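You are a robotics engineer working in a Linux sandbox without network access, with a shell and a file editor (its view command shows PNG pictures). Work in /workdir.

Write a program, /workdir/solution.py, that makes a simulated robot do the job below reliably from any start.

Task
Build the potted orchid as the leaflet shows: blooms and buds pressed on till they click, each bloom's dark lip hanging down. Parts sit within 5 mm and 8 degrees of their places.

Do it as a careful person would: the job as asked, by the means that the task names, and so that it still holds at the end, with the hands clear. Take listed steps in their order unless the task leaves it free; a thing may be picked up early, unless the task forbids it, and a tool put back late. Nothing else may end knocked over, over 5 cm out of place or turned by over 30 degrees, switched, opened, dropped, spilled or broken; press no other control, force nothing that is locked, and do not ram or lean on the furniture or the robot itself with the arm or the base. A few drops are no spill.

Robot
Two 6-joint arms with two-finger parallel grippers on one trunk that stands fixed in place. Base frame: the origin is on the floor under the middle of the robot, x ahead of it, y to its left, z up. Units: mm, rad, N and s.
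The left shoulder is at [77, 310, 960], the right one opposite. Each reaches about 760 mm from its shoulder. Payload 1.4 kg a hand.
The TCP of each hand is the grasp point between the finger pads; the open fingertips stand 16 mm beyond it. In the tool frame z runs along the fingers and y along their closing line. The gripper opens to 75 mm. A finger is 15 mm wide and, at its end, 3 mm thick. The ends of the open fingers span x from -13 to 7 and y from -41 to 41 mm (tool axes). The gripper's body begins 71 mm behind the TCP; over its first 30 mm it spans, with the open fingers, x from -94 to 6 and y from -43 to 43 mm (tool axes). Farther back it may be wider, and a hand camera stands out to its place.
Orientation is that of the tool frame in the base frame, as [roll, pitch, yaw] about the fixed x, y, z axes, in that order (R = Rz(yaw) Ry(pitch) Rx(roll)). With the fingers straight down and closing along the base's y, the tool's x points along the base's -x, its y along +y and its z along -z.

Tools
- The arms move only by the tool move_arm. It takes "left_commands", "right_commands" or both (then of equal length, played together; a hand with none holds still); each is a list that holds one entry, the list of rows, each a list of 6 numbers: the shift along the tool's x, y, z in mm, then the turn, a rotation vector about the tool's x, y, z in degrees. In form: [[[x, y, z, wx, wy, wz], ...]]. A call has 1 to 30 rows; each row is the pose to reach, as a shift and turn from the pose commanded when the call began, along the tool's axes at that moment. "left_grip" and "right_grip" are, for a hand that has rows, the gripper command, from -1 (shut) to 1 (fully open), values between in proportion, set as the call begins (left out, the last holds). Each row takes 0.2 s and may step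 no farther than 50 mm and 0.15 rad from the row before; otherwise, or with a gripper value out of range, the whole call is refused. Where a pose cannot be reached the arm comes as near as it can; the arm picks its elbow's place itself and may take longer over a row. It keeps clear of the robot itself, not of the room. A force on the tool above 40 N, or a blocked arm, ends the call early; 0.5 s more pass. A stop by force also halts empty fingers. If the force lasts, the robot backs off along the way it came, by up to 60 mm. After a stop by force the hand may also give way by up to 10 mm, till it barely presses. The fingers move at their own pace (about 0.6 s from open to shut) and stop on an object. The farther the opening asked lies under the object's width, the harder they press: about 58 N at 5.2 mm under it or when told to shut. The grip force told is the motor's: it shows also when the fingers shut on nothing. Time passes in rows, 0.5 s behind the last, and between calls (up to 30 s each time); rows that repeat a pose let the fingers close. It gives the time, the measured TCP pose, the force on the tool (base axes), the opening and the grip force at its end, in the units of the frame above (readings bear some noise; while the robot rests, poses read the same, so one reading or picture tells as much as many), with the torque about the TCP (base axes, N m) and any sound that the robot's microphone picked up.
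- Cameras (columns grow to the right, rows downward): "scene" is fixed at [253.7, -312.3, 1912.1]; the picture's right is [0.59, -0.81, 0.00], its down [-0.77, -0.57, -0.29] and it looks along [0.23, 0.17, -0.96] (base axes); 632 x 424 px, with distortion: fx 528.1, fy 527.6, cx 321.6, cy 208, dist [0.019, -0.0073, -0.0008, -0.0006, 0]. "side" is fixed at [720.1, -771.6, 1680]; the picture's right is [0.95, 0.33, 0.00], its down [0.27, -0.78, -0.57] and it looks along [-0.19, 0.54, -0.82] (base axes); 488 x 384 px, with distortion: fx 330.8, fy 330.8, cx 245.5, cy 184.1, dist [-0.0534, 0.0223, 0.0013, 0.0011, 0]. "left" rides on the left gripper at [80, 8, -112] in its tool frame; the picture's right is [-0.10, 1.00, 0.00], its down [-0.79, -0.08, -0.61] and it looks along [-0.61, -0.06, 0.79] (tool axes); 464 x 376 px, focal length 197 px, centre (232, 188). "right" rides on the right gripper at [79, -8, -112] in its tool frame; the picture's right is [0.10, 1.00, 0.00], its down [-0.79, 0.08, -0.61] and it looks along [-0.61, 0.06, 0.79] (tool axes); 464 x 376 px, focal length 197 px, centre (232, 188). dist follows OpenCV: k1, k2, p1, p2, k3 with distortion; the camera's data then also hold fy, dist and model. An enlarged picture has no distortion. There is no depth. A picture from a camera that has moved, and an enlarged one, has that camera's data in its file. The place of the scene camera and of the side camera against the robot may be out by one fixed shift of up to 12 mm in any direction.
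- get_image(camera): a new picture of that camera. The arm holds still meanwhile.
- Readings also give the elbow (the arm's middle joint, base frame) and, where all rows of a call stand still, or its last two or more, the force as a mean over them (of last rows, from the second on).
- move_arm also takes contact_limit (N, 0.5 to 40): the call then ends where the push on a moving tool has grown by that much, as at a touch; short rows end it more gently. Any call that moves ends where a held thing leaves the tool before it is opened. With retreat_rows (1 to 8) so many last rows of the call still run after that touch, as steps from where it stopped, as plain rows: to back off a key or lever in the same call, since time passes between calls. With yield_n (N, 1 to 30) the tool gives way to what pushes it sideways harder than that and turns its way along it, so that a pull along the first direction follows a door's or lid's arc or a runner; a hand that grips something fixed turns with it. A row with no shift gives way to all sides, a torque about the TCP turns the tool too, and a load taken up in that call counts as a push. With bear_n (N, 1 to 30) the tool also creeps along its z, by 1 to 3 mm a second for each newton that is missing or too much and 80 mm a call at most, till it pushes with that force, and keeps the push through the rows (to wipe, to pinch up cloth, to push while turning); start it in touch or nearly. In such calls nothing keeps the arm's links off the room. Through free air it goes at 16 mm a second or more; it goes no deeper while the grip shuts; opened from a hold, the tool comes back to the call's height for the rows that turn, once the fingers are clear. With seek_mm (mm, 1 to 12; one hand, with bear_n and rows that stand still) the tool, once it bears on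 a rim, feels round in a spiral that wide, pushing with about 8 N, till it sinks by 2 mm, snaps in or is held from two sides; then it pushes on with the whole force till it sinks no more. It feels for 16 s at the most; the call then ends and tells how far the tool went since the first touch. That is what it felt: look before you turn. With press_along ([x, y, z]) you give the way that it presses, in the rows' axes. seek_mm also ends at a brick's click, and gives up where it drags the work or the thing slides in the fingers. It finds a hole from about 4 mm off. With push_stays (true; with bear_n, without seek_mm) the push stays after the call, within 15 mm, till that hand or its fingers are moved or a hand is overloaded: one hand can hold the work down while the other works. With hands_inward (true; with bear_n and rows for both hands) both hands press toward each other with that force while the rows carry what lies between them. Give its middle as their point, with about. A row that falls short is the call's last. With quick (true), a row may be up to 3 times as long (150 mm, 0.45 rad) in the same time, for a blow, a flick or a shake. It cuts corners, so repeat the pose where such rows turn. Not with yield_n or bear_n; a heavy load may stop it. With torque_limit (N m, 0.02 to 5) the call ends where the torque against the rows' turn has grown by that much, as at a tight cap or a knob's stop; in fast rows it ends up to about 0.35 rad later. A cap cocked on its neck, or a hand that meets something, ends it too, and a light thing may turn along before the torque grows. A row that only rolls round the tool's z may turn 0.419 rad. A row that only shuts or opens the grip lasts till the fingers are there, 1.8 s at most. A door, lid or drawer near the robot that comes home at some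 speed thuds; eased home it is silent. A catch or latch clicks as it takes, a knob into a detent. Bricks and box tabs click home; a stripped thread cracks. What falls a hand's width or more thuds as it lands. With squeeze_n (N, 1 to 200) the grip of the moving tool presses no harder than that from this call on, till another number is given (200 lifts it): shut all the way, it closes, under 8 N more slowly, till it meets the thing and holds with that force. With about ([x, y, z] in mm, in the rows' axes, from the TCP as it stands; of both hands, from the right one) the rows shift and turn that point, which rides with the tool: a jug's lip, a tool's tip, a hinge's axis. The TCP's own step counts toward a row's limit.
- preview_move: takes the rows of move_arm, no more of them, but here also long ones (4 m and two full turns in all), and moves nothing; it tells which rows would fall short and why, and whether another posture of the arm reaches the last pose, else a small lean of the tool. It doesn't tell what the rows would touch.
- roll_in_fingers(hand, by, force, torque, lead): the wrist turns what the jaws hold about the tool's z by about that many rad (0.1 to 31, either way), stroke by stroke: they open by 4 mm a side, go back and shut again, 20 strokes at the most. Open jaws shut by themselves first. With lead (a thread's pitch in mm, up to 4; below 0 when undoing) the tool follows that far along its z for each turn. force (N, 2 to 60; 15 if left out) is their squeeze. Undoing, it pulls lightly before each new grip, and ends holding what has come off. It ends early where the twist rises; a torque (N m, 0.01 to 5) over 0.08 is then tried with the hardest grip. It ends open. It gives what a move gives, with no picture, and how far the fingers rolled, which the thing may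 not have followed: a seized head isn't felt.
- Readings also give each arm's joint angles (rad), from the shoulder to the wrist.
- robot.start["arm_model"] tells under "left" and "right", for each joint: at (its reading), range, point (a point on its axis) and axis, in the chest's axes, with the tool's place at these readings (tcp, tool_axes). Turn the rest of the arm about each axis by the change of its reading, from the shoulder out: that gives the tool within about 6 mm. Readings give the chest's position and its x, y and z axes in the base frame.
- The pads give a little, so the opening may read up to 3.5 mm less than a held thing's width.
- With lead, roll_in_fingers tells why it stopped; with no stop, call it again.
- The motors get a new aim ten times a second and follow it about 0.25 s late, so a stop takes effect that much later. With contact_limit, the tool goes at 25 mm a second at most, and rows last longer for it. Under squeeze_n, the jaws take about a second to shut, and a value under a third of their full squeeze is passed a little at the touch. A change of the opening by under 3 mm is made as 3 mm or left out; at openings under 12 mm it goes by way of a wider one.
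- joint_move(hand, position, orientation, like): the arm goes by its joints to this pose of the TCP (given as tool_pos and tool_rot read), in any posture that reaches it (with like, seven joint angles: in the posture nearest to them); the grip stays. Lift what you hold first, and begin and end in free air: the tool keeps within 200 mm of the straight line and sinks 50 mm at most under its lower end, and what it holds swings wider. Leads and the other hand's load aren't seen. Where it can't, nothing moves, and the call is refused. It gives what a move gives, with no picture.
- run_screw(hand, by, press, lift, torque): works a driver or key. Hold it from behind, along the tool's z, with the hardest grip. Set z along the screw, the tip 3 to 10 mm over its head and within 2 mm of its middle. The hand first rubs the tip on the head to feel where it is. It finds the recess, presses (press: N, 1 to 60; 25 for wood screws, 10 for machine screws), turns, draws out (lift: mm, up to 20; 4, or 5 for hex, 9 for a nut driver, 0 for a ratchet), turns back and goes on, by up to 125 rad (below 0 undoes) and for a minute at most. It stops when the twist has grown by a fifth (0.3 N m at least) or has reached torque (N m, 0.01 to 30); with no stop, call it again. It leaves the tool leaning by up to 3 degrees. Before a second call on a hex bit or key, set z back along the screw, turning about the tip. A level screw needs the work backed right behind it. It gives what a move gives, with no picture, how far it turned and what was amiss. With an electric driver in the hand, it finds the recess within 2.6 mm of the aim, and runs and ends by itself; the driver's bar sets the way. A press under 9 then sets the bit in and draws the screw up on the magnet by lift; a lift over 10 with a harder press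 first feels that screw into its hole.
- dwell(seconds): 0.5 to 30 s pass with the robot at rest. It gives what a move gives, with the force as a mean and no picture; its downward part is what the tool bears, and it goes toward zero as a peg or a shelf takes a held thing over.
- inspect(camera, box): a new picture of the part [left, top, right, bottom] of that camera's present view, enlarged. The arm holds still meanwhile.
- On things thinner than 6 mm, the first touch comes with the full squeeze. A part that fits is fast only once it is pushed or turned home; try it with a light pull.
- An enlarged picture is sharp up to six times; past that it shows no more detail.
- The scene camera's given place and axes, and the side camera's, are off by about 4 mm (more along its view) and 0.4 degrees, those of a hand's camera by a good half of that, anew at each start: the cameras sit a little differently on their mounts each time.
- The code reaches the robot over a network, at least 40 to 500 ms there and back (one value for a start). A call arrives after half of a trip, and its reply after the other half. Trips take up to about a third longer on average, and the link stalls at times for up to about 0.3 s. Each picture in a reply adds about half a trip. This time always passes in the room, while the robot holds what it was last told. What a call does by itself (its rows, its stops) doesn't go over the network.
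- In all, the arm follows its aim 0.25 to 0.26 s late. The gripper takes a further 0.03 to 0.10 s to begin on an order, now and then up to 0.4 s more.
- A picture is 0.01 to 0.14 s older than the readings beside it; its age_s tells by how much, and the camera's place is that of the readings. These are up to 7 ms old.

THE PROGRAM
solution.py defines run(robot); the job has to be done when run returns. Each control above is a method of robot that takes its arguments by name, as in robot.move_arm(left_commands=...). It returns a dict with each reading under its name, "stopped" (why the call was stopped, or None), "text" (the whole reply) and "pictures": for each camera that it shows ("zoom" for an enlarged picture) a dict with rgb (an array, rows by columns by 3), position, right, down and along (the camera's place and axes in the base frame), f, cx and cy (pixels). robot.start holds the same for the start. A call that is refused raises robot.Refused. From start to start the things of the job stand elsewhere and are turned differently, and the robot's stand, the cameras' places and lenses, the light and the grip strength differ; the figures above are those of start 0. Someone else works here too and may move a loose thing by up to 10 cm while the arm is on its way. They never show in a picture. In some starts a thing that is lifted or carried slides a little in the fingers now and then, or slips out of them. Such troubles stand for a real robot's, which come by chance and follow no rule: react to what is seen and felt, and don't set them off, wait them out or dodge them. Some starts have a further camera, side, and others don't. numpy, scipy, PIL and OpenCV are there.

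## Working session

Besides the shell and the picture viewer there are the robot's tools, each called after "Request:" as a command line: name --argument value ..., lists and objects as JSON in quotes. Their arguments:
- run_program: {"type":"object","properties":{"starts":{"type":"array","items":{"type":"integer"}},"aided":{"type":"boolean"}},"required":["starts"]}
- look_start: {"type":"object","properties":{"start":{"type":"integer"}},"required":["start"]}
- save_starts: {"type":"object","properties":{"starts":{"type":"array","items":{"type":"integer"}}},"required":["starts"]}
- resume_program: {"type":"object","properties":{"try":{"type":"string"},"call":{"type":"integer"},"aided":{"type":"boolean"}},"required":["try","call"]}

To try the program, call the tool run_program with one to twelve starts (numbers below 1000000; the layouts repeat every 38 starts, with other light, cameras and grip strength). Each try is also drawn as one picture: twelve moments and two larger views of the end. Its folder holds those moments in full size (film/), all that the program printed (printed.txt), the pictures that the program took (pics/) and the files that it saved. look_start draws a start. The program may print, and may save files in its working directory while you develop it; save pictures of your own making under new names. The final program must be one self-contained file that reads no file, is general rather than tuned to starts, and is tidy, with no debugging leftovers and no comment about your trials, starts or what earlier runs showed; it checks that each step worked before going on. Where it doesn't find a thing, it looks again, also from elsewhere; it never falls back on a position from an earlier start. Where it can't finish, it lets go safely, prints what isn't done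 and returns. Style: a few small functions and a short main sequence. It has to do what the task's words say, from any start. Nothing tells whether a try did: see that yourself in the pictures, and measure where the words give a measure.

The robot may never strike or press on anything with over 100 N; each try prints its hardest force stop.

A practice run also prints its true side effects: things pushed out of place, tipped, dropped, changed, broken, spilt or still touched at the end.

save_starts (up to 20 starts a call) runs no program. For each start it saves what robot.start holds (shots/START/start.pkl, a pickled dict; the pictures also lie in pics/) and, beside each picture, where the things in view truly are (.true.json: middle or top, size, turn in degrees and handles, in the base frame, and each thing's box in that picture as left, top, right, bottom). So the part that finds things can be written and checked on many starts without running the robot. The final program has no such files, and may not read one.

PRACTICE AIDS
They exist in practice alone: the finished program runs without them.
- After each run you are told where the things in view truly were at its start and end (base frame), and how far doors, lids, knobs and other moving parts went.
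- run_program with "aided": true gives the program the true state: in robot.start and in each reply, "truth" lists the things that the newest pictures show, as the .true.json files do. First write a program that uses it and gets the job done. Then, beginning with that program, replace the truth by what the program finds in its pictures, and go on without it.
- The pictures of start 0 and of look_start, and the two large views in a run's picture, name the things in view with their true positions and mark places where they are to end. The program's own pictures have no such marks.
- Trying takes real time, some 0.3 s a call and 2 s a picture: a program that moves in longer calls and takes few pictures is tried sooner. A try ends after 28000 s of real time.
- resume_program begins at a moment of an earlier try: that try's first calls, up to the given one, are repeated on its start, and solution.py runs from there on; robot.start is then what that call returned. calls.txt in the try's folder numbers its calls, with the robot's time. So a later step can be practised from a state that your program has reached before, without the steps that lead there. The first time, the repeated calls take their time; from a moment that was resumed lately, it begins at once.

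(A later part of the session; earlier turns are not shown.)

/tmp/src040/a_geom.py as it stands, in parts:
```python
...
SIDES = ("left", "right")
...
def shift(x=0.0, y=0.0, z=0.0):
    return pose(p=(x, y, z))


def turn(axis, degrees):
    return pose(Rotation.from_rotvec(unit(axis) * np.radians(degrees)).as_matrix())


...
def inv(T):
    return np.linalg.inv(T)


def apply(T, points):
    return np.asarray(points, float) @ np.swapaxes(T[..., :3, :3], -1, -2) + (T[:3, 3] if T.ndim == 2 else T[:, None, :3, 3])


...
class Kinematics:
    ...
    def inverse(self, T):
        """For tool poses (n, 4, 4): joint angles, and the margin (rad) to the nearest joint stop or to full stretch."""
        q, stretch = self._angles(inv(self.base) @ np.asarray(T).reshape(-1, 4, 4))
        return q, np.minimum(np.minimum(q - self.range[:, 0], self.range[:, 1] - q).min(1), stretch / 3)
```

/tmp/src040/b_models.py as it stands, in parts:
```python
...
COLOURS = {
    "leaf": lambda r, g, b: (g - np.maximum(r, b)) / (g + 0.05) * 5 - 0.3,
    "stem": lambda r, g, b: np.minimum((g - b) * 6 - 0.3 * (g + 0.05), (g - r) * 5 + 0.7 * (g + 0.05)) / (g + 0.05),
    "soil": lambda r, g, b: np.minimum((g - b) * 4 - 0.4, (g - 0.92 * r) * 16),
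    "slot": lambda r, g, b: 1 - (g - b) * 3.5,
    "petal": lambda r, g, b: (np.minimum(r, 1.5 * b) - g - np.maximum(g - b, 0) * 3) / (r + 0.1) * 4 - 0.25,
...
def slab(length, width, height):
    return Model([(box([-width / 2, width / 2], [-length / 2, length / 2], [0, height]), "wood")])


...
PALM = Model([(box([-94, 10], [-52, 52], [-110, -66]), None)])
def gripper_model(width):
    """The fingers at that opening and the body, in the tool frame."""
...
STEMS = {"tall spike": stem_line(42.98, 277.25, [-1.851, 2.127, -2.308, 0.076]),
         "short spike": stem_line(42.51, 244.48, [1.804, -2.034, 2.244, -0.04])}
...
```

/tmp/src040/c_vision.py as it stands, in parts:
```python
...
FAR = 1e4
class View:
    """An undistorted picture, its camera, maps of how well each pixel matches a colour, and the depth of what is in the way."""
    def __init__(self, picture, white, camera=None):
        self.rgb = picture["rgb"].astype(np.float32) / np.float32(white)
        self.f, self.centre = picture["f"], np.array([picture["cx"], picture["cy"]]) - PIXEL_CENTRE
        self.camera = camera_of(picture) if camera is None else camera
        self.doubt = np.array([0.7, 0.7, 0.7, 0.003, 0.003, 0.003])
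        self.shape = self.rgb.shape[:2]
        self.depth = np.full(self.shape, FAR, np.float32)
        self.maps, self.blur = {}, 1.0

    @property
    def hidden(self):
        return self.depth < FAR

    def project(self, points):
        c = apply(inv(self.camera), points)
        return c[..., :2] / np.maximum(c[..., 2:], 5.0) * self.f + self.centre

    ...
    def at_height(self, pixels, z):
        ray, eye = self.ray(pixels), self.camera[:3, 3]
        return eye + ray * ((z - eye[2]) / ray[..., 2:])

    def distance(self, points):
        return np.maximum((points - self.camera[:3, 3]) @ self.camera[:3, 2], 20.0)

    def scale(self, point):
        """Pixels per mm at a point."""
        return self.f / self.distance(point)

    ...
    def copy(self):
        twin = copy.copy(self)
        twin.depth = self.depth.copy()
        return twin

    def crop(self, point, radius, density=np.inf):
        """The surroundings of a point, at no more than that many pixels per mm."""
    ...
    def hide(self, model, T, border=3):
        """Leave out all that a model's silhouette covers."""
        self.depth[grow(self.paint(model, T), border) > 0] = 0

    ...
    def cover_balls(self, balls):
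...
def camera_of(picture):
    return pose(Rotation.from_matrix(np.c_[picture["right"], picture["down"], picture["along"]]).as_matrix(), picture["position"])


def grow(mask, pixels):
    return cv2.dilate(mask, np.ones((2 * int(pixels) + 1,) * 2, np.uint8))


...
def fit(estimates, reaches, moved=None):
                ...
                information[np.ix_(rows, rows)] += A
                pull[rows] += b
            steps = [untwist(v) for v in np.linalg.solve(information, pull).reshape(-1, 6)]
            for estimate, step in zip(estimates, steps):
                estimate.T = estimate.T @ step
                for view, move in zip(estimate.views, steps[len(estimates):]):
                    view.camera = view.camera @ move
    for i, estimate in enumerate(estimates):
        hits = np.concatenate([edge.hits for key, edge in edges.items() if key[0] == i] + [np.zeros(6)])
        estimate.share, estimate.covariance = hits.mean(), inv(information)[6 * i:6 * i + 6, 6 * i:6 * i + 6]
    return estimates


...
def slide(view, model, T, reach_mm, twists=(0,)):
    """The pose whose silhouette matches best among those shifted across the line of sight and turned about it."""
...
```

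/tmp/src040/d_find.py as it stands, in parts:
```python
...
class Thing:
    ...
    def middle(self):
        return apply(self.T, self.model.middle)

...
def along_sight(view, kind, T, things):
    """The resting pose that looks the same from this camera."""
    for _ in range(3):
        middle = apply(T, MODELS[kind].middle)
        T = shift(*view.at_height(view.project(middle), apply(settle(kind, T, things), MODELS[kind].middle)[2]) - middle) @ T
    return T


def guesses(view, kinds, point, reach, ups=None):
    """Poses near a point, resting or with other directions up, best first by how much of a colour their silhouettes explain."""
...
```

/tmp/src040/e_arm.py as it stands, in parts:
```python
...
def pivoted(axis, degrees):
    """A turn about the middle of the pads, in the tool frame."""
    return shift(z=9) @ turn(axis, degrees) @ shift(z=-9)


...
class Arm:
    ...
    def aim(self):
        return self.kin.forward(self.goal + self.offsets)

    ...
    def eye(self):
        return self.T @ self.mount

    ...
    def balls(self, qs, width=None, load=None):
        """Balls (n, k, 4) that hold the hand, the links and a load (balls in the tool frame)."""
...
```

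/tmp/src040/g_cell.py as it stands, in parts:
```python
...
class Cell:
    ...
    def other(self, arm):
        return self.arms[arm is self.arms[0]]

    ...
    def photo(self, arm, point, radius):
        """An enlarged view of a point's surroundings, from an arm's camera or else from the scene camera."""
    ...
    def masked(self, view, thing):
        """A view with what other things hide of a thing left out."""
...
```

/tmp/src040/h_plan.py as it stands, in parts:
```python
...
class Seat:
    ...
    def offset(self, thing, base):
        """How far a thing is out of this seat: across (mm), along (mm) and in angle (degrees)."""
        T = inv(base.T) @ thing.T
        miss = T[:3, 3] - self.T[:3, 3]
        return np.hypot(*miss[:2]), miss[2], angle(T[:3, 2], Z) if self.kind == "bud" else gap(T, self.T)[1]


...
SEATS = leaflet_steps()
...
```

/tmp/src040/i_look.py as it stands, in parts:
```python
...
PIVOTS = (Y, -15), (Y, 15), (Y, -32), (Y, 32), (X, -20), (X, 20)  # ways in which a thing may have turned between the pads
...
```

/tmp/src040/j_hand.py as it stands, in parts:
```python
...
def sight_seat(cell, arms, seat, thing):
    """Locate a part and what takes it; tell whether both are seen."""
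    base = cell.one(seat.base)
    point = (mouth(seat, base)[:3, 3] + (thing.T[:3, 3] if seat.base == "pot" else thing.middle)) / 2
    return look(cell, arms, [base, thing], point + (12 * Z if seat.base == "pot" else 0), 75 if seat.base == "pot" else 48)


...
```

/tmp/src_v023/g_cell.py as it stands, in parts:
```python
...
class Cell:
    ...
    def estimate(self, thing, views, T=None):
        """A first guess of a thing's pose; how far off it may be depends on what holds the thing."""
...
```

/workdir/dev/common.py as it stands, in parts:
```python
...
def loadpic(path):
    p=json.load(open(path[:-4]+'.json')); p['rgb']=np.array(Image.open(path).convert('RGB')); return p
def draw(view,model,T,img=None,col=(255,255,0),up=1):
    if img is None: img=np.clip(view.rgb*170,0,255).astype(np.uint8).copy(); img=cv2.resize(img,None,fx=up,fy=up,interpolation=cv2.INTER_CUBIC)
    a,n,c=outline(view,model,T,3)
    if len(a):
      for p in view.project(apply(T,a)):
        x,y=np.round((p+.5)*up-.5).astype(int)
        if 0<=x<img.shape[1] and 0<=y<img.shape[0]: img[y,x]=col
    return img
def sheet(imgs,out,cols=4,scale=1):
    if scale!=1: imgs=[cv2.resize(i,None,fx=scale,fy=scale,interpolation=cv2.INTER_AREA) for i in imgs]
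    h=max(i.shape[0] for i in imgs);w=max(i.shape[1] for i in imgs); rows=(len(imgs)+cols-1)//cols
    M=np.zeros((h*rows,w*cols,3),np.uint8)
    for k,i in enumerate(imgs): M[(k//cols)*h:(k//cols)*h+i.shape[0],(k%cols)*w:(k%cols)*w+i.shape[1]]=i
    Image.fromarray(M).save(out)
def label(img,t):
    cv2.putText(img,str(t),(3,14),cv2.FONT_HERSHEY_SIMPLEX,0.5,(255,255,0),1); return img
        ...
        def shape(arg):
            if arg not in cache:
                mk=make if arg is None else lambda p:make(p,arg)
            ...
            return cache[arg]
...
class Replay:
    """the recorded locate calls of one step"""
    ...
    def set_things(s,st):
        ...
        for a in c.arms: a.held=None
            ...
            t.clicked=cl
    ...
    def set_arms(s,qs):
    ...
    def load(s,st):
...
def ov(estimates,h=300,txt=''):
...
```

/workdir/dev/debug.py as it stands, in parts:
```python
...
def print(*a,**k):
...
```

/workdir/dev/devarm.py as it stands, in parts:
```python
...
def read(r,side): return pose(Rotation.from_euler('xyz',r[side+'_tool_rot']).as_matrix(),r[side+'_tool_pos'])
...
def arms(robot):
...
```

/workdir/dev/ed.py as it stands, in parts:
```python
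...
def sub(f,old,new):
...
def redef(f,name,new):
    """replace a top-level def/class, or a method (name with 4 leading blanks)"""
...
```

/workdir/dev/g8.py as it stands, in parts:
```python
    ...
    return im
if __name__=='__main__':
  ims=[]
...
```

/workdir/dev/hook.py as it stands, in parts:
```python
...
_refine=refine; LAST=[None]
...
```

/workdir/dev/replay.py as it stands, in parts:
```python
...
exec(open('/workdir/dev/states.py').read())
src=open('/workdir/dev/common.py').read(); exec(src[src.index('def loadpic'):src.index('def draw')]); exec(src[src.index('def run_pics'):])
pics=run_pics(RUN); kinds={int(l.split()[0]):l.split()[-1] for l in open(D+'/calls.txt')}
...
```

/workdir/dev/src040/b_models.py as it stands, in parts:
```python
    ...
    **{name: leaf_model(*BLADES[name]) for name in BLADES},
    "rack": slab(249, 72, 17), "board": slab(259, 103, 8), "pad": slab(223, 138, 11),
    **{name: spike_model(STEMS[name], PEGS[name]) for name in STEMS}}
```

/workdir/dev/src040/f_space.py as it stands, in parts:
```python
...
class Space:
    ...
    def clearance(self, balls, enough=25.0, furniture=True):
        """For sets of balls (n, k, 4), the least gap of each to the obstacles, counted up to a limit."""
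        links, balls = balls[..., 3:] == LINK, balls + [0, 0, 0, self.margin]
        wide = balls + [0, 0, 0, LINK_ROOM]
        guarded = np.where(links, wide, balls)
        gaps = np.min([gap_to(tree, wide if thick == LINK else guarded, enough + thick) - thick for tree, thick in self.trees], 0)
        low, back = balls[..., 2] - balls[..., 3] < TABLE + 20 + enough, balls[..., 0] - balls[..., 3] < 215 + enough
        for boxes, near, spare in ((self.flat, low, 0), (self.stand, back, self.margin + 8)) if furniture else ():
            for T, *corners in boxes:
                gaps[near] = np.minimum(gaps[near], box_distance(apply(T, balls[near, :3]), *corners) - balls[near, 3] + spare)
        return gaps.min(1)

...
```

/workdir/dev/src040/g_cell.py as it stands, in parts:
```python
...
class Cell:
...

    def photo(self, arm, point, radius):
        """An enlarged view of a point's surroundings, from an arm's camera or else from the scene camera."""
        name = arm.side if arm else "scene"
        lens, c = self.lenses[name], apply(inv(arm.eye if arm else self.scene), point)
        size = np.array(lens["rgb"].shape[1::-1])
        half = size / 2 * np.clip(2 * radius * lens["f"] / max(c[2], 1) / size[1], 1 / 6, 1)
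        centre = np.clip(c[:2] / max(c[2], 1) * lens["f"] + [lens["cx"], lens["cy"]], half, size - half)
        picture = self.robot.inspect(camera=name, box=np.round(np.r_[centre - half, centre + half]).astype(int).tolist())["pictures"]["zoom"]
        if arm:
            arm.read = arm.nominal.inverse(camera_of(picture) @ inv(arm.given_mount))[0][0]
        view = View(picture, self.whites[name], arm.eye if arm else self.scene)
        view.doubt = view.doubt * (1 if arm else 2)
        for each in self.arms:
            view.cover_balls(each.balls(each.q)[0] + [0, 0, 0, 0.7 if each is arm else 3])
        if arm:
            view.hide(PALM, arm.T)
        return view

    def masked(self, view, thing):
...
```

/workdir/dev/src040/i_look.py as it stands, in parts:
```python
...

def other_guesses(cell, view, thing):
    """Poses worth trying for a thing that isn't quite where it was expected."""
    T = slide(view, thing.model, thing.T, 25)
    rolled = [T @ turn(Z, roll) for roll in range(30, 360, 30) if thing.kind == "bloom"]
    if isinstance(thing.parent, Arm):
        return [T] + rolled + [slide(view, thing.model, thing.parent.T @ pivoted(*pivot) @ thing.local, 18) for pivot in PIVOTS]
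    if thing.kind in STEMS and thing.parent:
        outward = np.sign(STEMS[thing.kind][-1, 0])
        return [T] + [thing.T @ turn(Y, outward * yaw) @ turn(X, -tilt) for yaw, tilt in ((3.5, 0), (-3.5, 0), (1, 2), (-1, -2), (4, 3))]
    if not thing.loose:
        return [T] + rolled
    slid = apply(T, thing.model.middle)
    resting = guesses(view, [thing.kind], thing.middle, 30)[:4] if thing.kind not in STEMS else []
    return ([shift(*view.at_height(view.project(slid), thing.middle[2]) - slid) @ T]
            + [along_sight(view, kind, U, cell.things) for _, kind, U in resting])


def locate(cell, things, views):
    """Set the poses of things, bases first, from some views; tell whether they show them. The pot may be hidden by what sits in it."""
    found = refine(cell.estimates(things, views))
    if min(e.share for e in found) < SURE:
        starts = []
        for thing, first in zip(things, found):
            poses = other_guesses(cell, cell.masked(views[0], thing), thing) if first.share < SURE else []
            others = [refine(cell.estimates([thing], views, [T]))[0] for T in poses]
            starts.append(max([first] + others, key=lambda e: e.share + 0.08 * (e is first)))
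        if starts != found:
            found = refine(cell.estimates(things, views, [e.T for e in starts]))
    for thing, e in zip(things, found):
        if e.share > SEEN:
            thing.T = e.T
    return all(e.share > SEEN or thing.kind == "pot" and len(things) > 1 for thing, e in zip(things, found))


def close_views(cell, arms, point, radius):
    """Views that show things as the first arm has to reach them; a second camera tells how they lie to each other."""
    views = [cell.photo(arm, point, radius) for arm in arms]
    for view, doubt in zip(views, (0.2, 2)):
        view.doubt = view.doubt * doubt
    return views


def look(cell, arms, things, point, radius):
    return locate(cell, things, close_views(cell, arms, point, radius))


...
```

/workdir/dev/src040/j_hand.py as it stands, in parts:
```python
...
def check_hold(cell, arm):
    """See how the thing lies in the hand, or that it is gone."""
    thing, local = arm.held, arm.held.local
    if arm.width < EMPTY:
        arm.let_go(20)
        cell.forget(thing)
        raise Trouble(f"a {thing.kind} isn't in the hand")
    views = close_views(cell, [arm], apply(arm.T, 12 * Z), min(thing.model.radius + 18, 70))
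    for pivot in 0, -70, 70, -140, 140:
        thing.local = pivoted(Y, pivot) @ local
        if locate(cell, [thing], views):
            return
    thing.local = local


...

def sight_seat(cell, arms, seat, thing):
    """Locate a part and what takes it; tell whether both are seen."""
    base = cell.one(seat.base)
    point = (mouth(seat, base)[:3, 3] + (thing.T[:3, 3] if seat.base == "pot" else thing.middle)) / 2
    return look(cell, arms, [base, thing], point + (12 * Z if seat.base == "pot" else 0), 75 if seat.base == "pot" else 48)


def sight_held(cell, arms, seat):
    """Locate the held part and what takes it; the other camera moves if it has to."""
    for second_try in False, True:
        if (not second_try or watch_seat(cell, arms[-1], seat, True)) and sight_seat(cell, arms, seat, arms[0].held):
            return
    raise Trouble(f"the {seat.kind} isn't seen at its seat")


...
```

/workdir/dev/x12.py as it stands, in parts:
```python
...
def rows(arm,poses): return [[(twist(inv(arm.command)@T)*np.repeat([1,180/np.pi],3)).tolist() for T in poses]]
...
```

View /tmp/m.png

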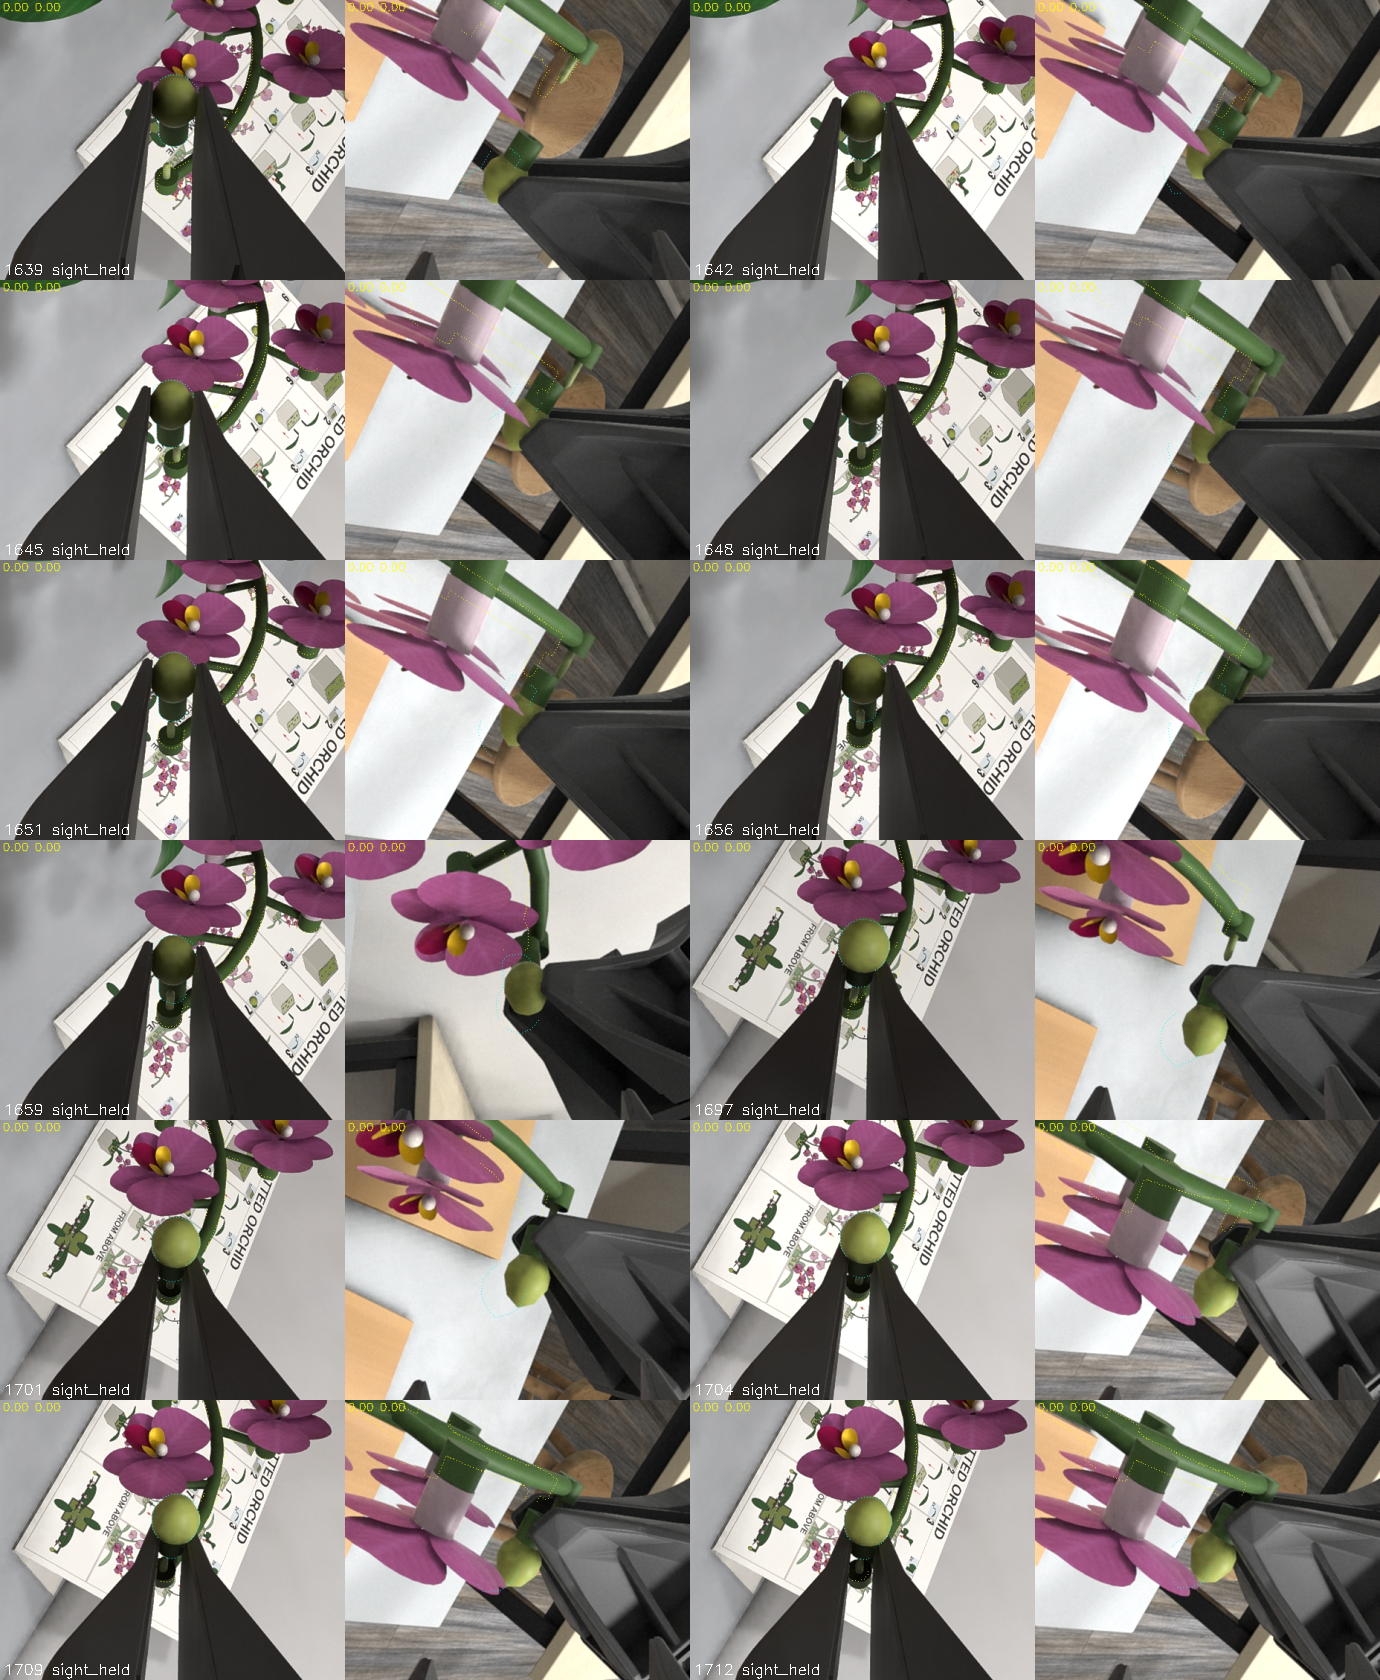

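```bash
cd /workdir/dev; cat > /tmp/aim.py <<'EOF'
def align(view, parts, point, radius, reach=20):
    """Shift a camera across its line of sight to where some (model, pose) pairs look most like its picture."""
    seen, stencil = view.crop(point, radius, 1.3), view.crop(point, radius + reach, 1.3)
    pieces = [(apply(T, model.vertices[piece]), colour) for model, T in parts for piece, colour in model.pieces]
    names, labels, score = list(COLOURS), np.zeros(stencil.shape, np.uint8), 0
    for points, colour in sorted(pieces, key=lambda piece: -view.distance(piece[0]).mean()):
        pixels = np.round(np.clip(stencil.project(points), -4000, 4000) * 16).astype(np.int32)
        if view.distance(points).min() > 30:
            cv2.fillConvexPoly(labels, cv2.convexHull(pixels), names.index(colour) + 1 if colour in names else 0, shift=4)
    blind = grow((seen.depth < view.distance(point)).astype(np.uint8), 3) > 0
    for i in np.unique(labels[labels > 0]):
        colour = seen.colour(names[i - 1])
        score += cv2.matchTemplate((labels == i).astype(np.float32), np.where(blind, 0, colour - cv2.GaussianBlur(colour, (0, 0), 4)), cv2.TM_CCORR)
    pixel = np.unravel_index(np.argmax(score), np.shape(score))[::-1] + seen.project(point) - stencil.project(point)
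    view.camera = view.camera @ shift(*pixel / stencil.scale(point))
    return pixel / stencil.scale(point), score
EOF
cat > /tmp/v2.py <<'EOF'
exec(open('/workdir/dev/common.py').read()); exec(open('/tmp/aim.py').read())
run,k=sys.argv[1],int(sys.argv[2]); rp=Replay(run,k); a,b=int(sys.argv[3]),int(sys.argv[4]); ims=[]; cell=rp.cell
for st in rp.states:
    if a<=st['n']<=b and len(st['views'])==2 and len(st['idx'])==2:
        things,views=rp.load(st); w=cell.arms[SIDES.index(st['views'][0][1])]; h=cell.other(w)
        v=views[1]; v.depth[:]=FAR; v.cover_balls(h.balls(h.q)[0]); v.hide(PALM,h.T)
        point=things[1].T[:3,3]; out=[]
        hand=[(gripper_model(w.width),w.T)]+[(things[1].model,things[1].T)]; plant=[(t.model,t.T) for t in cell.plant]
        t0=time.time()
        for parts in hand,plant,hand+plant:
            u=v.copy(); px,score=align(u,parts,point,48 if k>4 and k!=12 else 70); out.append(np.r_[px,score.max()])
        print(st['n'],*np.round(out,1),'%.2f'%(time.time()-t0))
        img=None
        for (m,T),col in zip([hand[0],hand[1],(things[0].model,things[0].T)],[(255,0,0),(0,255,255),(255,255,0)]): img=draw(u,m,T,img,col)
        ims.append(label(cv2.resize(img,(348,282),interpolation=cv2.INTER_AREA),st['n']))
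sheet(ims[:20],'/tmp/m.png',4)
EOF
python /tmp/v2.py 040_start12 18 1635 1760
```

```text
1639 [ -7.7   1.5 179.5] [ -7.7   6.2 165.2] [ -7.7   4.6 238. ] 0.05
1642 [ -7.7   0.8 150.5] [-10.8   0.8 260.4] [-10.    0.8 365.3] 0.05
1645 [ -7.3   0.4 151.1] [-15.8   8.9 198.8] [-15.8   8.9 190.9] 0.04
1648 [ -7.7   0.8 166.3] [-13.8   0.8 205.6] [-11.5   1.5 285.1] 0.05
1651 [ -7.3   1.2 173.5] [-14.3  -1.9 210.8] [ -8.9   1.2 330.1] 0.05
1656 [ -7.3   1.2 146.8] [-13.5  -8.1 218.6] [ -8.1  -3.5 244.1] 0.05
1659 [ -5.    4.2 204.5] [ -8.1  -2.7 448.1] [ -8.1  -2.7 501.9] 0.05
1697 [ -7.7   3.9 180.2] [ -3.1  -6.2 203.4] [ -3.1  -6.2 234. ] 0.05
1701 [ -8.5   3.8 198.2] [ -9.2   2.3 288.3] [ -8.5   3.1 430.9] 0.05
1704 [ -8.5   0.8 175.8] [-11.5  -4.6 285.5] [ -8.5  -0.8 324.5] 0.05
1709 [ -8.1   1.2 178.2] [-12.7  -4.2 453.6] [ -8.9  -1.9 444.9] 0.04
1712 [ -7.7   0.8 183.9] [-13.1  -2.3 392.7] [ -8.5  -0.  436.3] 0.05
1715 [ -8.1   1.2 181.2] [-15.1   1.2 415.4] [-15.1   1.2 402.8] 0.04
1718 [ -7.7   3.1 231.8] [ -9.3  -2.3 291.2] [ -8.5  -2.3 417.1] 0.05
1722 [ -8.1   1.9 191.2] [ -2.7  -8.1 316. ] [ -2.7  -8.1 345.5] 0.05
1725 [ -6.9   1.5 196.2] [ -7.7  -3.1 448.8] [ -7.7  -3.1 462.1] 0.05
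1729 [ -6.5   1.9 199.8] [ -4.2  -5.  461.5] [ -4.2  -5.  457.6] 0.05
1732 [ -7.    0.8 170.4] [ -9.3   6.2 458. ] [ -9.3   6.2 499.5] 0.04
1737 [ -7.    1.5 179.9] [ -7.7   0.8 486.2] [ -7.    0.8 637.1] 0.05
1740 [ -6.2   0.8 172.3] [ -9.3   7.  424.5] [ -9.3   7.  457.8] 0.05
1743 [ -6.2   2.3 152.4] [ -9.2   9.2 435.8] [ -9.2   9.2 452.3] 0.05
1747 [ -5.8   2.7 172.1] [ -3.5  -5.8 434. ] [ -2.7  -5.8 441.1] 0.05
1752 [ -8.5   3.1 126.3] [ -7.7   3.1 464.7] [ -7.7   3.1 590. ] 0.05
1756 [ -6.2  -0.8 104.5] [ -6.2   0.8 532.6] [ -6.2  -0.  627.2] 0.05
```

View /tmp/m.png

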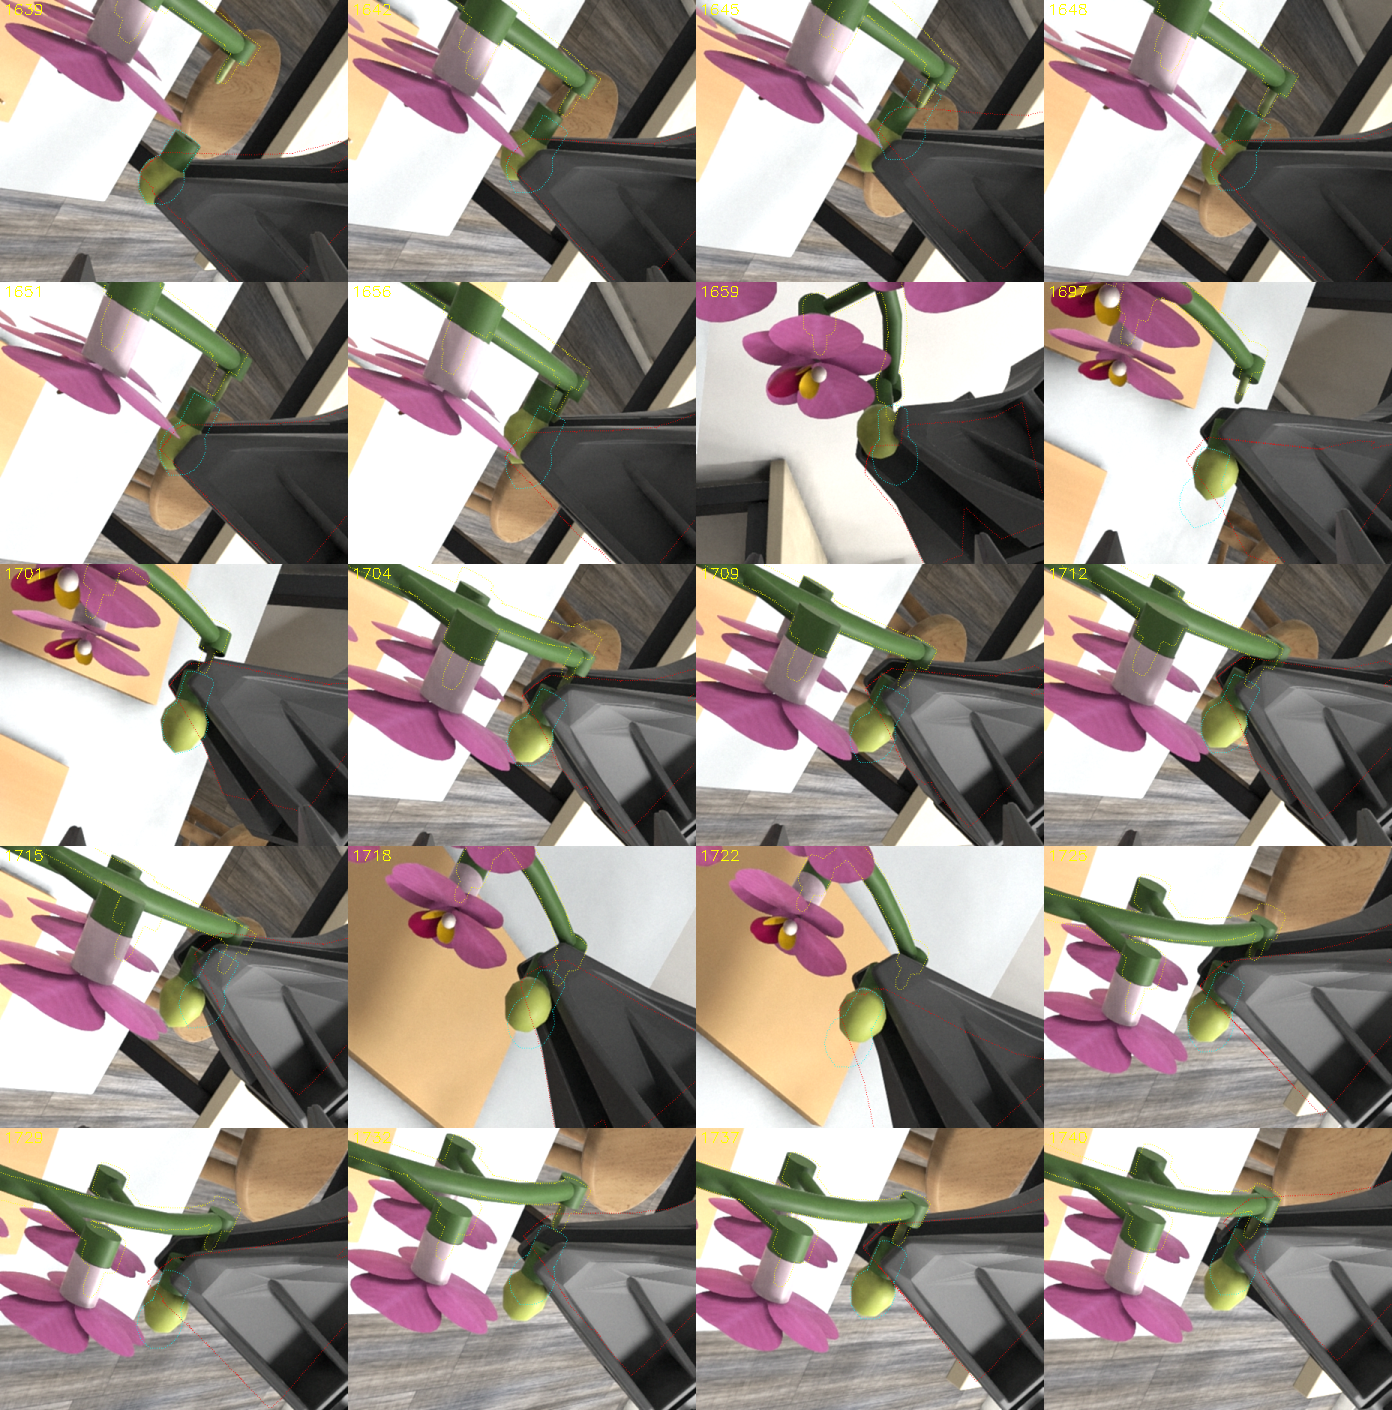

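```bash
cd /workdir/dev; cat /tmp/rp12.txt | grep ^040; cat > /tmp/v3.py <<'EOF'
exec(open('/workdir/dev/common.py').read()); exec(open('/tmp/aim.py').read())
for f in sorted(glob.glob('/workdir/runs/040_start*/states??.pkl')):
    run,k=f.split('/')[3],int(f[-6:-4]); rp=Replay(run,k); cell=rp.cell; out=[]
    for st in [s for s in rp.states if len(s['views'])==2 and 'sight_held' in s['stack']][:8]:
        things,views=rp.load(st); w=cell.arms[SIDES.index(st['views'][0][1])]; h=cell.other(w)
        v=views[1]; v.depth[:]=FAR; v.cover_balls(h.balls(h.q)[0]); v.hide(PALM,h.T)
        point=things[1].T[:3,3]+(20*Z if k in(0,1,2,3,4,12) else 0)
        hand=[(gripper_model(w.width),w.T)]+[(things[1].model,things[1].T)]
        px,score=align(v,hand,point,48 if k>4 and k!=12 else 75); out.append('%5.1f,%5.1f'%tuple(px))
    if out: print(run[4:],k,w.side[0],' |'.join(out))
EOF
python /tmp/v3.py
```

```text
040_start12 0 142 267 32 end
040_start12 1 267 319 10 end
040_start12 2 319 365 10 end
040_start12 3 365 513 35 end
040_start12 4 513 603 20 end
040_start12 12 978 1048 16 end
040_start12 5 603 660 10 end
040_start12 6 660 714 10 end
start10 11 l   3.8,  3.1 |  4.6,  1.5 |  4.6,  0.8 |  4.6,  0.8 |  4.3,  0.4 |  4.6,  1.5 |  4.6,  1.5 |  4.2,  1.9
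start10 17 l  -0.8,  2.3 |  0.8,  2.3 | -0.4,  1.9 | -0.8,  3.1 |  0.8,  2.3 | -0.0,  2.3 |  0.4,  3.5 | -0.0,  2.3
start12 0 r  -0.8, -2.3 | -0.8, -0.8 |  1.5, -1.5 |  1.5, -2.3 |  0.8, -0.8 |  0.8, -0.8 |  0.8, -1.5 |  0.8, -2.3
start12 1 r   1.5,  0.8 |  1.5,  0.8 |  2.3,  0.8 |  2.3,  0.8
start12 2 r   0.0, -1.5 |  1.5, -0.0 |  2.3, -0.0 |  1.5,  0.0 | -1.5, -2.3 | -1.5, -3.1 | -2.3, -2.3
start12 3 r  -1.2,  0.4 | -1.2, -0.4 | -1.5, -0.8 | -1.2, -0.4 | -1.9, -0.4 | -0.8,  0.8 | -0.8,  0.0 | -0.8,  0.0
start12 4 r   0.8,  0.8 | -2.3,  0.8 |  0.8, -1.5 | -3.1, -0.8 | -1.5, -6.9 | -2.3,  0.0 | -3.9, -0.8 | -3.1, -0.8
start12 5 l   1.5, -0.0 |  1.5, -0.0 |  0.8, -0.0 |  0.8,  0.8 | -0.0, -0.0 |  1.2, -0.4
start12 6 l   0.8,  1.5 |  0.4,  0.4 | -0.4,  0.4 |  0.4,  0.4 | -0.4, -0.4 | -1.2,  0.4
start12 11 l   2.3,  3.1 |  2.3,  0.8 |  1.5,  1.5 |  2.3, -0.8 |  0.8,  0.8 |  2.7, -0.4 |  2.7,  0.4 |  2.7, -0.4
start12 12 l   2.3,  6.2 |  1.5,  6.2 |  6.2, 17.7 |  1.5,  6.9 |  0.8,  4.6 |  0.8, -2.3 |  1.5,  6.9 |  0.8,  5.4
start12 17 l   1.5,  6.2 |  2.3,  6.2 |  2.3,  6.2 |  3.5,  5.8 |  1.9,  5.0
start12 18 r  -6.2,  3.8 | -5.4,  3.9 | -5.0,  4.2 | -5.8,  3.5 | -6.6,  5.0 | -6.2,  6.2 | -6.9,  5.4 | -7.0,  5.4
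start3 11 l   0.4,  1.2 |  1.9,  0.4 |  1.5,  0.8 |  1.5,  0.8
start3 18 r  -4.2,  2.7 | -4.6,  3.1 | -4.2,  3.5
```

```bash
cd /workdir/dev; cat > /tmp/e1.py <<'EOF'
import sys; sys.path.insert(0,'/workdir/dev')
from ed import *
open('/workdir/dev/src/c_vision.py','a').write('''

def sighted_shift(view, parts, reach=20):
    """How far to the right and down (mm) some (model, pose) pairs about a view's focus are seen from where they should be."""
    radius = min(view.shape[1] / 2 / view.scale(view.focus), 90)
    seen, stencil = view.crop(view.focus, radius, 1.3), view.crop(view.focus, radius + reach, 1.3)
    pieces = [(apply(T, model.vertices[piece]), colour) for model, T in parts for piece, colour in model.pieces]
    names, labels = [None, *COLOURS], np.zeros(stencil.shape, np.uint8)
    for points, colour in sorted(pieces, key=lambda piece: -view.distance(piece[0]).mean()):
        if view.distance(points).min() > 30:
            pixels = np.round(np.clip(stencil.project(points), -4000, 4000) * 16).astype(np.int32)
            cv2.fillConvexPoly(labels, cv2.convexHull(pixels), names.index(colour) if colour in names else 0, shift=4)
    blind, places = grow(seen.hidden.astype(np.uint8), 3) > 0, np.indices(np.subtract(stencil.shape, seen.shape) + 1)[::-1].T
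    shifts, score = (stencil.project(view.focus) - seen.project(view.focus) - places) / stencil.scale(view.focus), 10.0
    for i in np.unique(labels[labels > 0]):
        edges = np.where(blind, 0, seen.colour(names[i]) - cv2.GaussianBlur(seen.colour(names[i]), (0, 0), 4))
        score += cv2.matchTemplate((labels == i).astype(np.float32), edges, cv2.TM_CCORR).T
    return shifts.reshape(-1, 2)[np.argmax(score * (1 - 0.3 * np.sum(shifts ** 2, 2) / reach ** 2))]
''')
sub('c','''        self.maps, self.blur = {}, 1.0
''','''        self.maps, self.blur, self.focus = {}, 1.0, None
''')
sub('g','''    def photo(self, arm, point, radius):
        """An enlarged view of a point's surroundings, from an arm's camera or else from the scene camera."""
        name = arm.side if arm else "scene"
        lens, c = self.lenses[name], apply(inv(arm.eye if arm else self.scene), point)
''','''    def photo(self, arm, point, radius, marks=()):
        """An enlarged view of a point's surroundings from an arm's camera, whose place is set right by marks: (model, pose) pairs."""
        lens, c = self.lenses[arm.side], apply(inv(arm.eye), point)
''')
sub('g','''        picture = self.robot.inspect(camera=name, box=np.round(np.r_[centre - half, centre + half]).astype(int).tolist())["pictures"]["zoom"]
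        if arm:
            arm.read = arm.nominal.inverse(camera_of(picture) @ inv(arm.given_mount))[0][0]
        view = View(picture, self.whites[name], arm.eye if arm else self.scene)
        view.doubt = view.doubt * (1 if arm else 2)
        for each in self.arms:
            view.cover_balls(each.balls(each.q)[0] + [0, 0, 0, 0.7 if each is arm else 3])
        if arm:
            view.hide(PALM, arm.T)
        return view
''','''        picture = self.robot.inspect(camera=arm.side, box=np.round(np.r_[centre - half, centre + half]).astype(int).tolist())["pictures"]["zoom"]
        arm.read = arm.nominal.inverse(camera_of(picture) @ inv(arm.given_mount))[0][0]
        view, other = View(picture, self.whites[arm.side], arm.eye), self.other(arm)
        view.focus = point
        view.cover_balls(arm.balls(arm.q)[0] + [0, 0, 0, 0.7])
        view.hide(PALM, arm.T)
        if marks:
            view.camera = view.camera @ shift(*-sighted_shift(view, marks, 15))
        view.cover_balls(other.balls(other.q)[0] + [0, 0, 0, 1 if marks else 3])
        return view

    def shapes(self, thing):
        """The models and poses of a thing and of all that sits on it."""
        return [(thing.model, thing.T)] + [shape for part in self.things if part.parent is thing for shape in self.shapes(part)]
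''')
redef('i','close_views','''
def close_views(cell, arms, thing, point, radius):
    """Views that show things as the first arm has to reach them. A second camera tells how they lie to each other.

    As the arms don't quite agree, it takes its bearings from the first hand if that holds something, else from a thing.
    """
    first = arms[0]
    marks = [(gripper_model(first.width), first.T), *cell.shapes(first.held)] if first.held else cell.shapes(thing)
    views = [cell.photo(arm, point, radius, () if arm is first else marks) for arm in arms]
    for view, doubt in zip(views, (0.2, 2)):
        view.doubt = view.doubt * doubt
    return views
''')
sub('i','close_views(cell, arms, point, radius))','close_views(cell, arms, things[0], point, radius))')
sub('j','close_views(cell, [arm], apply','close_views(cell, [arm], thing, apply')
redef('i','other_guesses','''
def sighted_pose(cell, views, thing):
    """A thing's pose shifted to where some views show it together with all that sits on it."""
    axes = np.concatenate([view.camera[:3, :2].T for view in views])
    shifts = np.concatenate([sighted_shift(view, cell.shapes(thing)) for view in views])
    return shift(*np.linalg.solve(axes.T @ axes + 0.05 * np.eye(3), axes.T @ shifts)) @ thing.T


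def other_guesses(cell, views, thing):
    """Poses worth trying for a thing that isn't quite where it was expected."""
    view = cell.masked(views[0], thing)
    T = slide(view, thing.model, thing.T, 25)
    rolled = [T @ turn(Z, roll) for roll in range(30, 360, 30) if thing.kind == "bloom"]
    if isinstance(thing.parent, Arm):
        return [T] + rolled + [slide(view, thing.model, thing.parent.T @ pivoted(*pivot) @ thing.local, 18) for pivot in PIVOTS]
    if thing.kind in STEMS and thing.parent:
        outward = np.sign(STEMS[thing.kind][-1, 0])
        swung = [thing.T @ turn(Y, outward * yaw) @ turn(X, -tilt) for yaw, tilt in ((3.5, 0), (-3.5, 0), (1, 2), (-1, -2), (4, 3))]
        return [T, sighted_pose(cell, views, thing)] + swung
    if not thing.loose:
        return [T, sighted_pose(cell, views, thing)] + rolled
    slid = apply(T, thing.model.middle)
    resting = guesses(view, [thing.kind], thing.middle, 30)[:4] if thing.kind not in STEMS else []
    return ([shift(*view.at_height(view.project(slid), thing.middle[2]) - slid) @ T]
            + [along_sight(view, kind, U, cell.things) for _, kind, U in resting])
''')
sub('i','other_guesses(cell, cell.masked(views[0], thing), thing)','other_guesses(cell, views, thing)')
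sub('c','''        hits = np.concatenate([edge.hits for key, edge in edges.items() if key[0] == i] + [np.zeros(6)])
''','''        hits = np.concatenate([edge.hits for key, edge in edges.items() if key[0] == i] + [np.zeros(6)])
        estimate.each = [(edge.hits.sum(), len(edge.hits)) for key, edge in edges.items() if key[0] == i]
''')
sub('b','slab(249, 72, 17)','slab(249, 72, 28)')
sub('f','TABLE + 20 + enough','TABLE + 30 + enough')
EOF
python /tmp/e1.py; grep -n "photo(" src/*.py
cat > track.py <<'EOF'
"""track.py RUN STEP [from to [ncols]]: run the present vision over the recorded insertion looks, carrying its own estimates on"""
exec(open('/workdir/dev/common.py').read())
LAST=[None]; _refine=refine
def refine(e): LAST.append(_refine(e)); return LAST[-1]
def track(run,k,a=0,b=1e9,show=True):
    rp=Replay(run,k); cell=rp.cell; ims=[]; prev=None; rows=[]
    for st in rp.states:
        if not a<=st['n']<=b or st['stack'][0]!='sight_seat': prev=None; continue
        if prev is None or [x[2] for x in prev['things']]!=[x[2] for x in st['things']]: rp.set_things(st)
        prev=st; things=[cell.things[i] for i in st['idx']]; seat=SEATS[st['seat']]
        rp.set_arms(st['views'][0][3]); calls=[v[0] for v in st['views']]; qs={v[0]:v[3] for v in st['views']}
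        def inspect(camera,box): c=calls.pop(0); return dict(pictures=dict(zoom=loadpic(rp.pics[c])))
        rp.inspect=inspect; LAST.clear(); t0=time.time(); before=[t.T for t in things]
        ok=sight_seat(cell,[cell.arms[SIDES.index(v[1])] for v in st['views']],seat,things[1])
        es=[e for e in LAST if len(e)>=2][-1]; off=seat.offset(things[1],things[0])
        line='%d %-10s old %d new %d'%(st['n'],st['stack'][1],st.get('ok',-1),ok)+''.join(' | %s %.2f %s'%(t.kind[:5],e.share,' '.join('%d/%d'%x for x in e.each)) for t,e in zip(things,es))+' | off %.1f %.1f %.1f'%off+' %.1fs'%(time.time()-t0)
        rows.append((st.get('ok',-1),ok,es[0].share,es[-1].share))
        if show: print(line); ims.append(ov(es,280,'%d %.1f %.1f %.0f'%(st['n'],*off)))
    return ims,np.array(rows,float).reshape(-1,4)
if __name__=='__main__':
    if sys.argv[1]=='all':
        for f in sorted(glob.glob('/workdir/runs/%s_start*/states??.pkl'%sys.argv[2])):
            run,k=f.split('/')[3],int(f[-6:-4])
            if len(sys.argv)>3 and str(k) not in sys.argv[3:]: continue
            r=track(run,k,show=False)[1]
            if len(r): print(run,k,len(r),'ok old %d new %d'%tuple(r[:,:2].sum(0)),'mean shares',r[:,2:].mean(0),'low',np.percentile(r[:,2:],15,axis=0),flush=True)
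    else:
        ims,_=track(sys.argv[1],int(sys.argv[2]),*map(int,sys.argv[3:5])); sheet(ims[:12],'/tmp/m.png',2); 
        if len(ims)>12: sheet(ims[12:24],'/tmp/m2.png',2)
EOF
python track.py 040_start12 18 1635 1780
```

```text
src/g_cell.py:81:    def photo(self, arm, point, radius, marks=()):
src/g_cell.py:187:    view, pot = cell.photo(arm, apply(cell.pot.T, SOIL * Z), 65 + doubt), cell.pot
src/g_cell.py:207:        view = cell.photo(arm, apply(arm.T, -5 * Z), 0.45 * width + 15)
src/i_look.py:83:    views = [cell.photo(arm, point, radius, () if arm is first else marks) for arm in arms]
src/i_look.py:136:        views.insert(0, cell.photo(arm, focus, min(thing.model.radius + 18, 85)))
src/i_look.py:206:    return cell.photo(arm, spot, 130)
1639 sight_held old 1 new 1 | short 0.80 70/86 71/84 | bud 0.78 26/35 31/32 | off 2.4 28.9 1.5 0.3s
1642 sight_held old 1 new 1 | short 0.82 95/103 85/111 | bud 0.76 24/33 24/24 | off 3.3 9.3 1.7 0.1s
1645 sight_held old 1 new 1 | short 0.73 127/151 78/122 | bud 0.65 14/16 10/15 | off 4.8 8.8 3.0 0.4s
1648 sight_held old 1 new 1 | short 0.82 115/126 88/117 | bud 0.84 21/24 26/26 | off 4.9 9.1 0.8 0.1s
1651 sight_held old 1 new 1 | short 0.79 113/124 81/116 | bud 0.80 22/27 27/28 | off 5.0 9.3 1.0 0.1s
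1656 sight_held old 0 new 1 | short 0.86 98/111 97/111 | bud 0.54 17/26 13/24 | off 7.3 -0.0 2.3 0.4s
1659 sight_held old 0 new 1 | short 0.90 101/111 61/63 | bud 0.70 15/23 25/28 | off 6.5 0.4 0.8 0.1s
1697 sight_held old 1 new 1 | short 0.79 44/52 54/66 | bud 0.76 30/42 39/43 | off 0.4 16.7 4.8 0.5s
1701 sight_held old 0 new 1 | short 0.89 65/71 57/60 | bud 0.79 27/34 40/45 | off 2.4 9.4 1.4 0.1s
1704 sight_held old 1 new 1 | short 0.88 49/54 162/179 | bud 0.66 24/41 23/24 | off 1.4 9.0 1.5 0.4s
1709 sight_held old 1 new 1 | short 0.88 48/58 153/165 | bud 0.69 25/38 22/24 | off 5.0 7.8 2.1 0.4s
1712 sight_held old 1 new 1 | short 0.83 49/59 147/172 | bud 0.74 23/34 30/32 | off 5.5 6.4 3.9 0.1s
1715 sight_held old 0 new 1 | short 0.85 65/83 153/167 | bud 0.76 23/33 32/33 | off 5.6 6.7 3.6 0.1s
1718 sight_held old 1 new 1 | short 0.88 59/63 51/56 | bud 0.73 25/37 40/46 | off 6.7 6.6 4.7 0.1s
1722 sight_held old 0 new 1 | short 0.79 53/62 57/72 | bud 0.73 24/40 43/46 | off 10.0 8.9 3.7 0.1s
1725 sight_held old 1 new 1 | short 0.89 54/60 186/203 | bud 0.65 25/40 28/35 | off 8.8 9.2 4.2 0.4s
1729 sight_held old 1 new 1 | short 0.85 47/60 170/190 | bud 0.67 25/40 21/23 | off 8.8 10.2 5.2 0.4s
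1732 sight_held old 1 new 1 | short 0.82 32/46 189/216 | bud 0.81 29/39 39/39 | off 4.4 15.5 5.1 0.1s
1737 sight_held old 1 new 1 | short 0.90 49/57 187/200 | bud 0.74 26/40 37/39 | off 0.7 8.8 2.3 0.1s
1740 sight_held old 1 new 1 | short 0.83 57/73 175/200 | bud 0.76 25/37 34/35 | off 1.1 7.2 2.7 0.1s
1743 sight_held old 1 new 1 | short 0.83 69/91 184/208 | bud 0.78 26/37 34/34 | off 2.0 7.5 4.1 0.1s
1747 sight_held old 1 new 1 | short 0.85 37/50 141/153 | bud 0.78 30/39 30/32 | off 2.2 7.8 2.5 0.5s
1752 sight_held old 1 new 1 | short 0.84 20/35 183/200 | bud 0.76 26/38 41/44 | off 12.4 15.0 49.6 0.1s
1756 sight_held old 1 new 1 | short 0.88 44/52 187/206 | bud 0.75 29/41 32/34 | off 11.8 26.6 48.9 0.1s
1761 sight_held old 1 new 1 | short 0.91 52/55 188/202 | bud 0.80 31/41 37/38 | off 8.8 13.1 20.4 0.1s
1766 sight_held old 1 new 1 | short 0.89 47/51 185/205 | bud 0.80 31/39 35/37 | off 7.4 12.1 21.7 0.1s
1769 sight_held old 1 new 1 | short 0.90 48/53 184/200 | bud 0.80 31/40 34/35 | off 6.5 8.3 22.1 0.1s
1772 sight_held old 1 new 1 | short 0.85 48/55 178/206 | bud 0.78 32/39 29/33 | off 6.7 7.7 20.7 0.1s
1775 sight_held old 1 new 1 | short 0.86 54/58 177/206 | bud 0.77 30/38 29/33 | off 8.2 4.9 24.8 0.1s
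1778 pinch      old 1 new 1 | short 0.65 97/143 | bud 0.68 15/16 | off 7.0 4.5 25.5 0.5s
```

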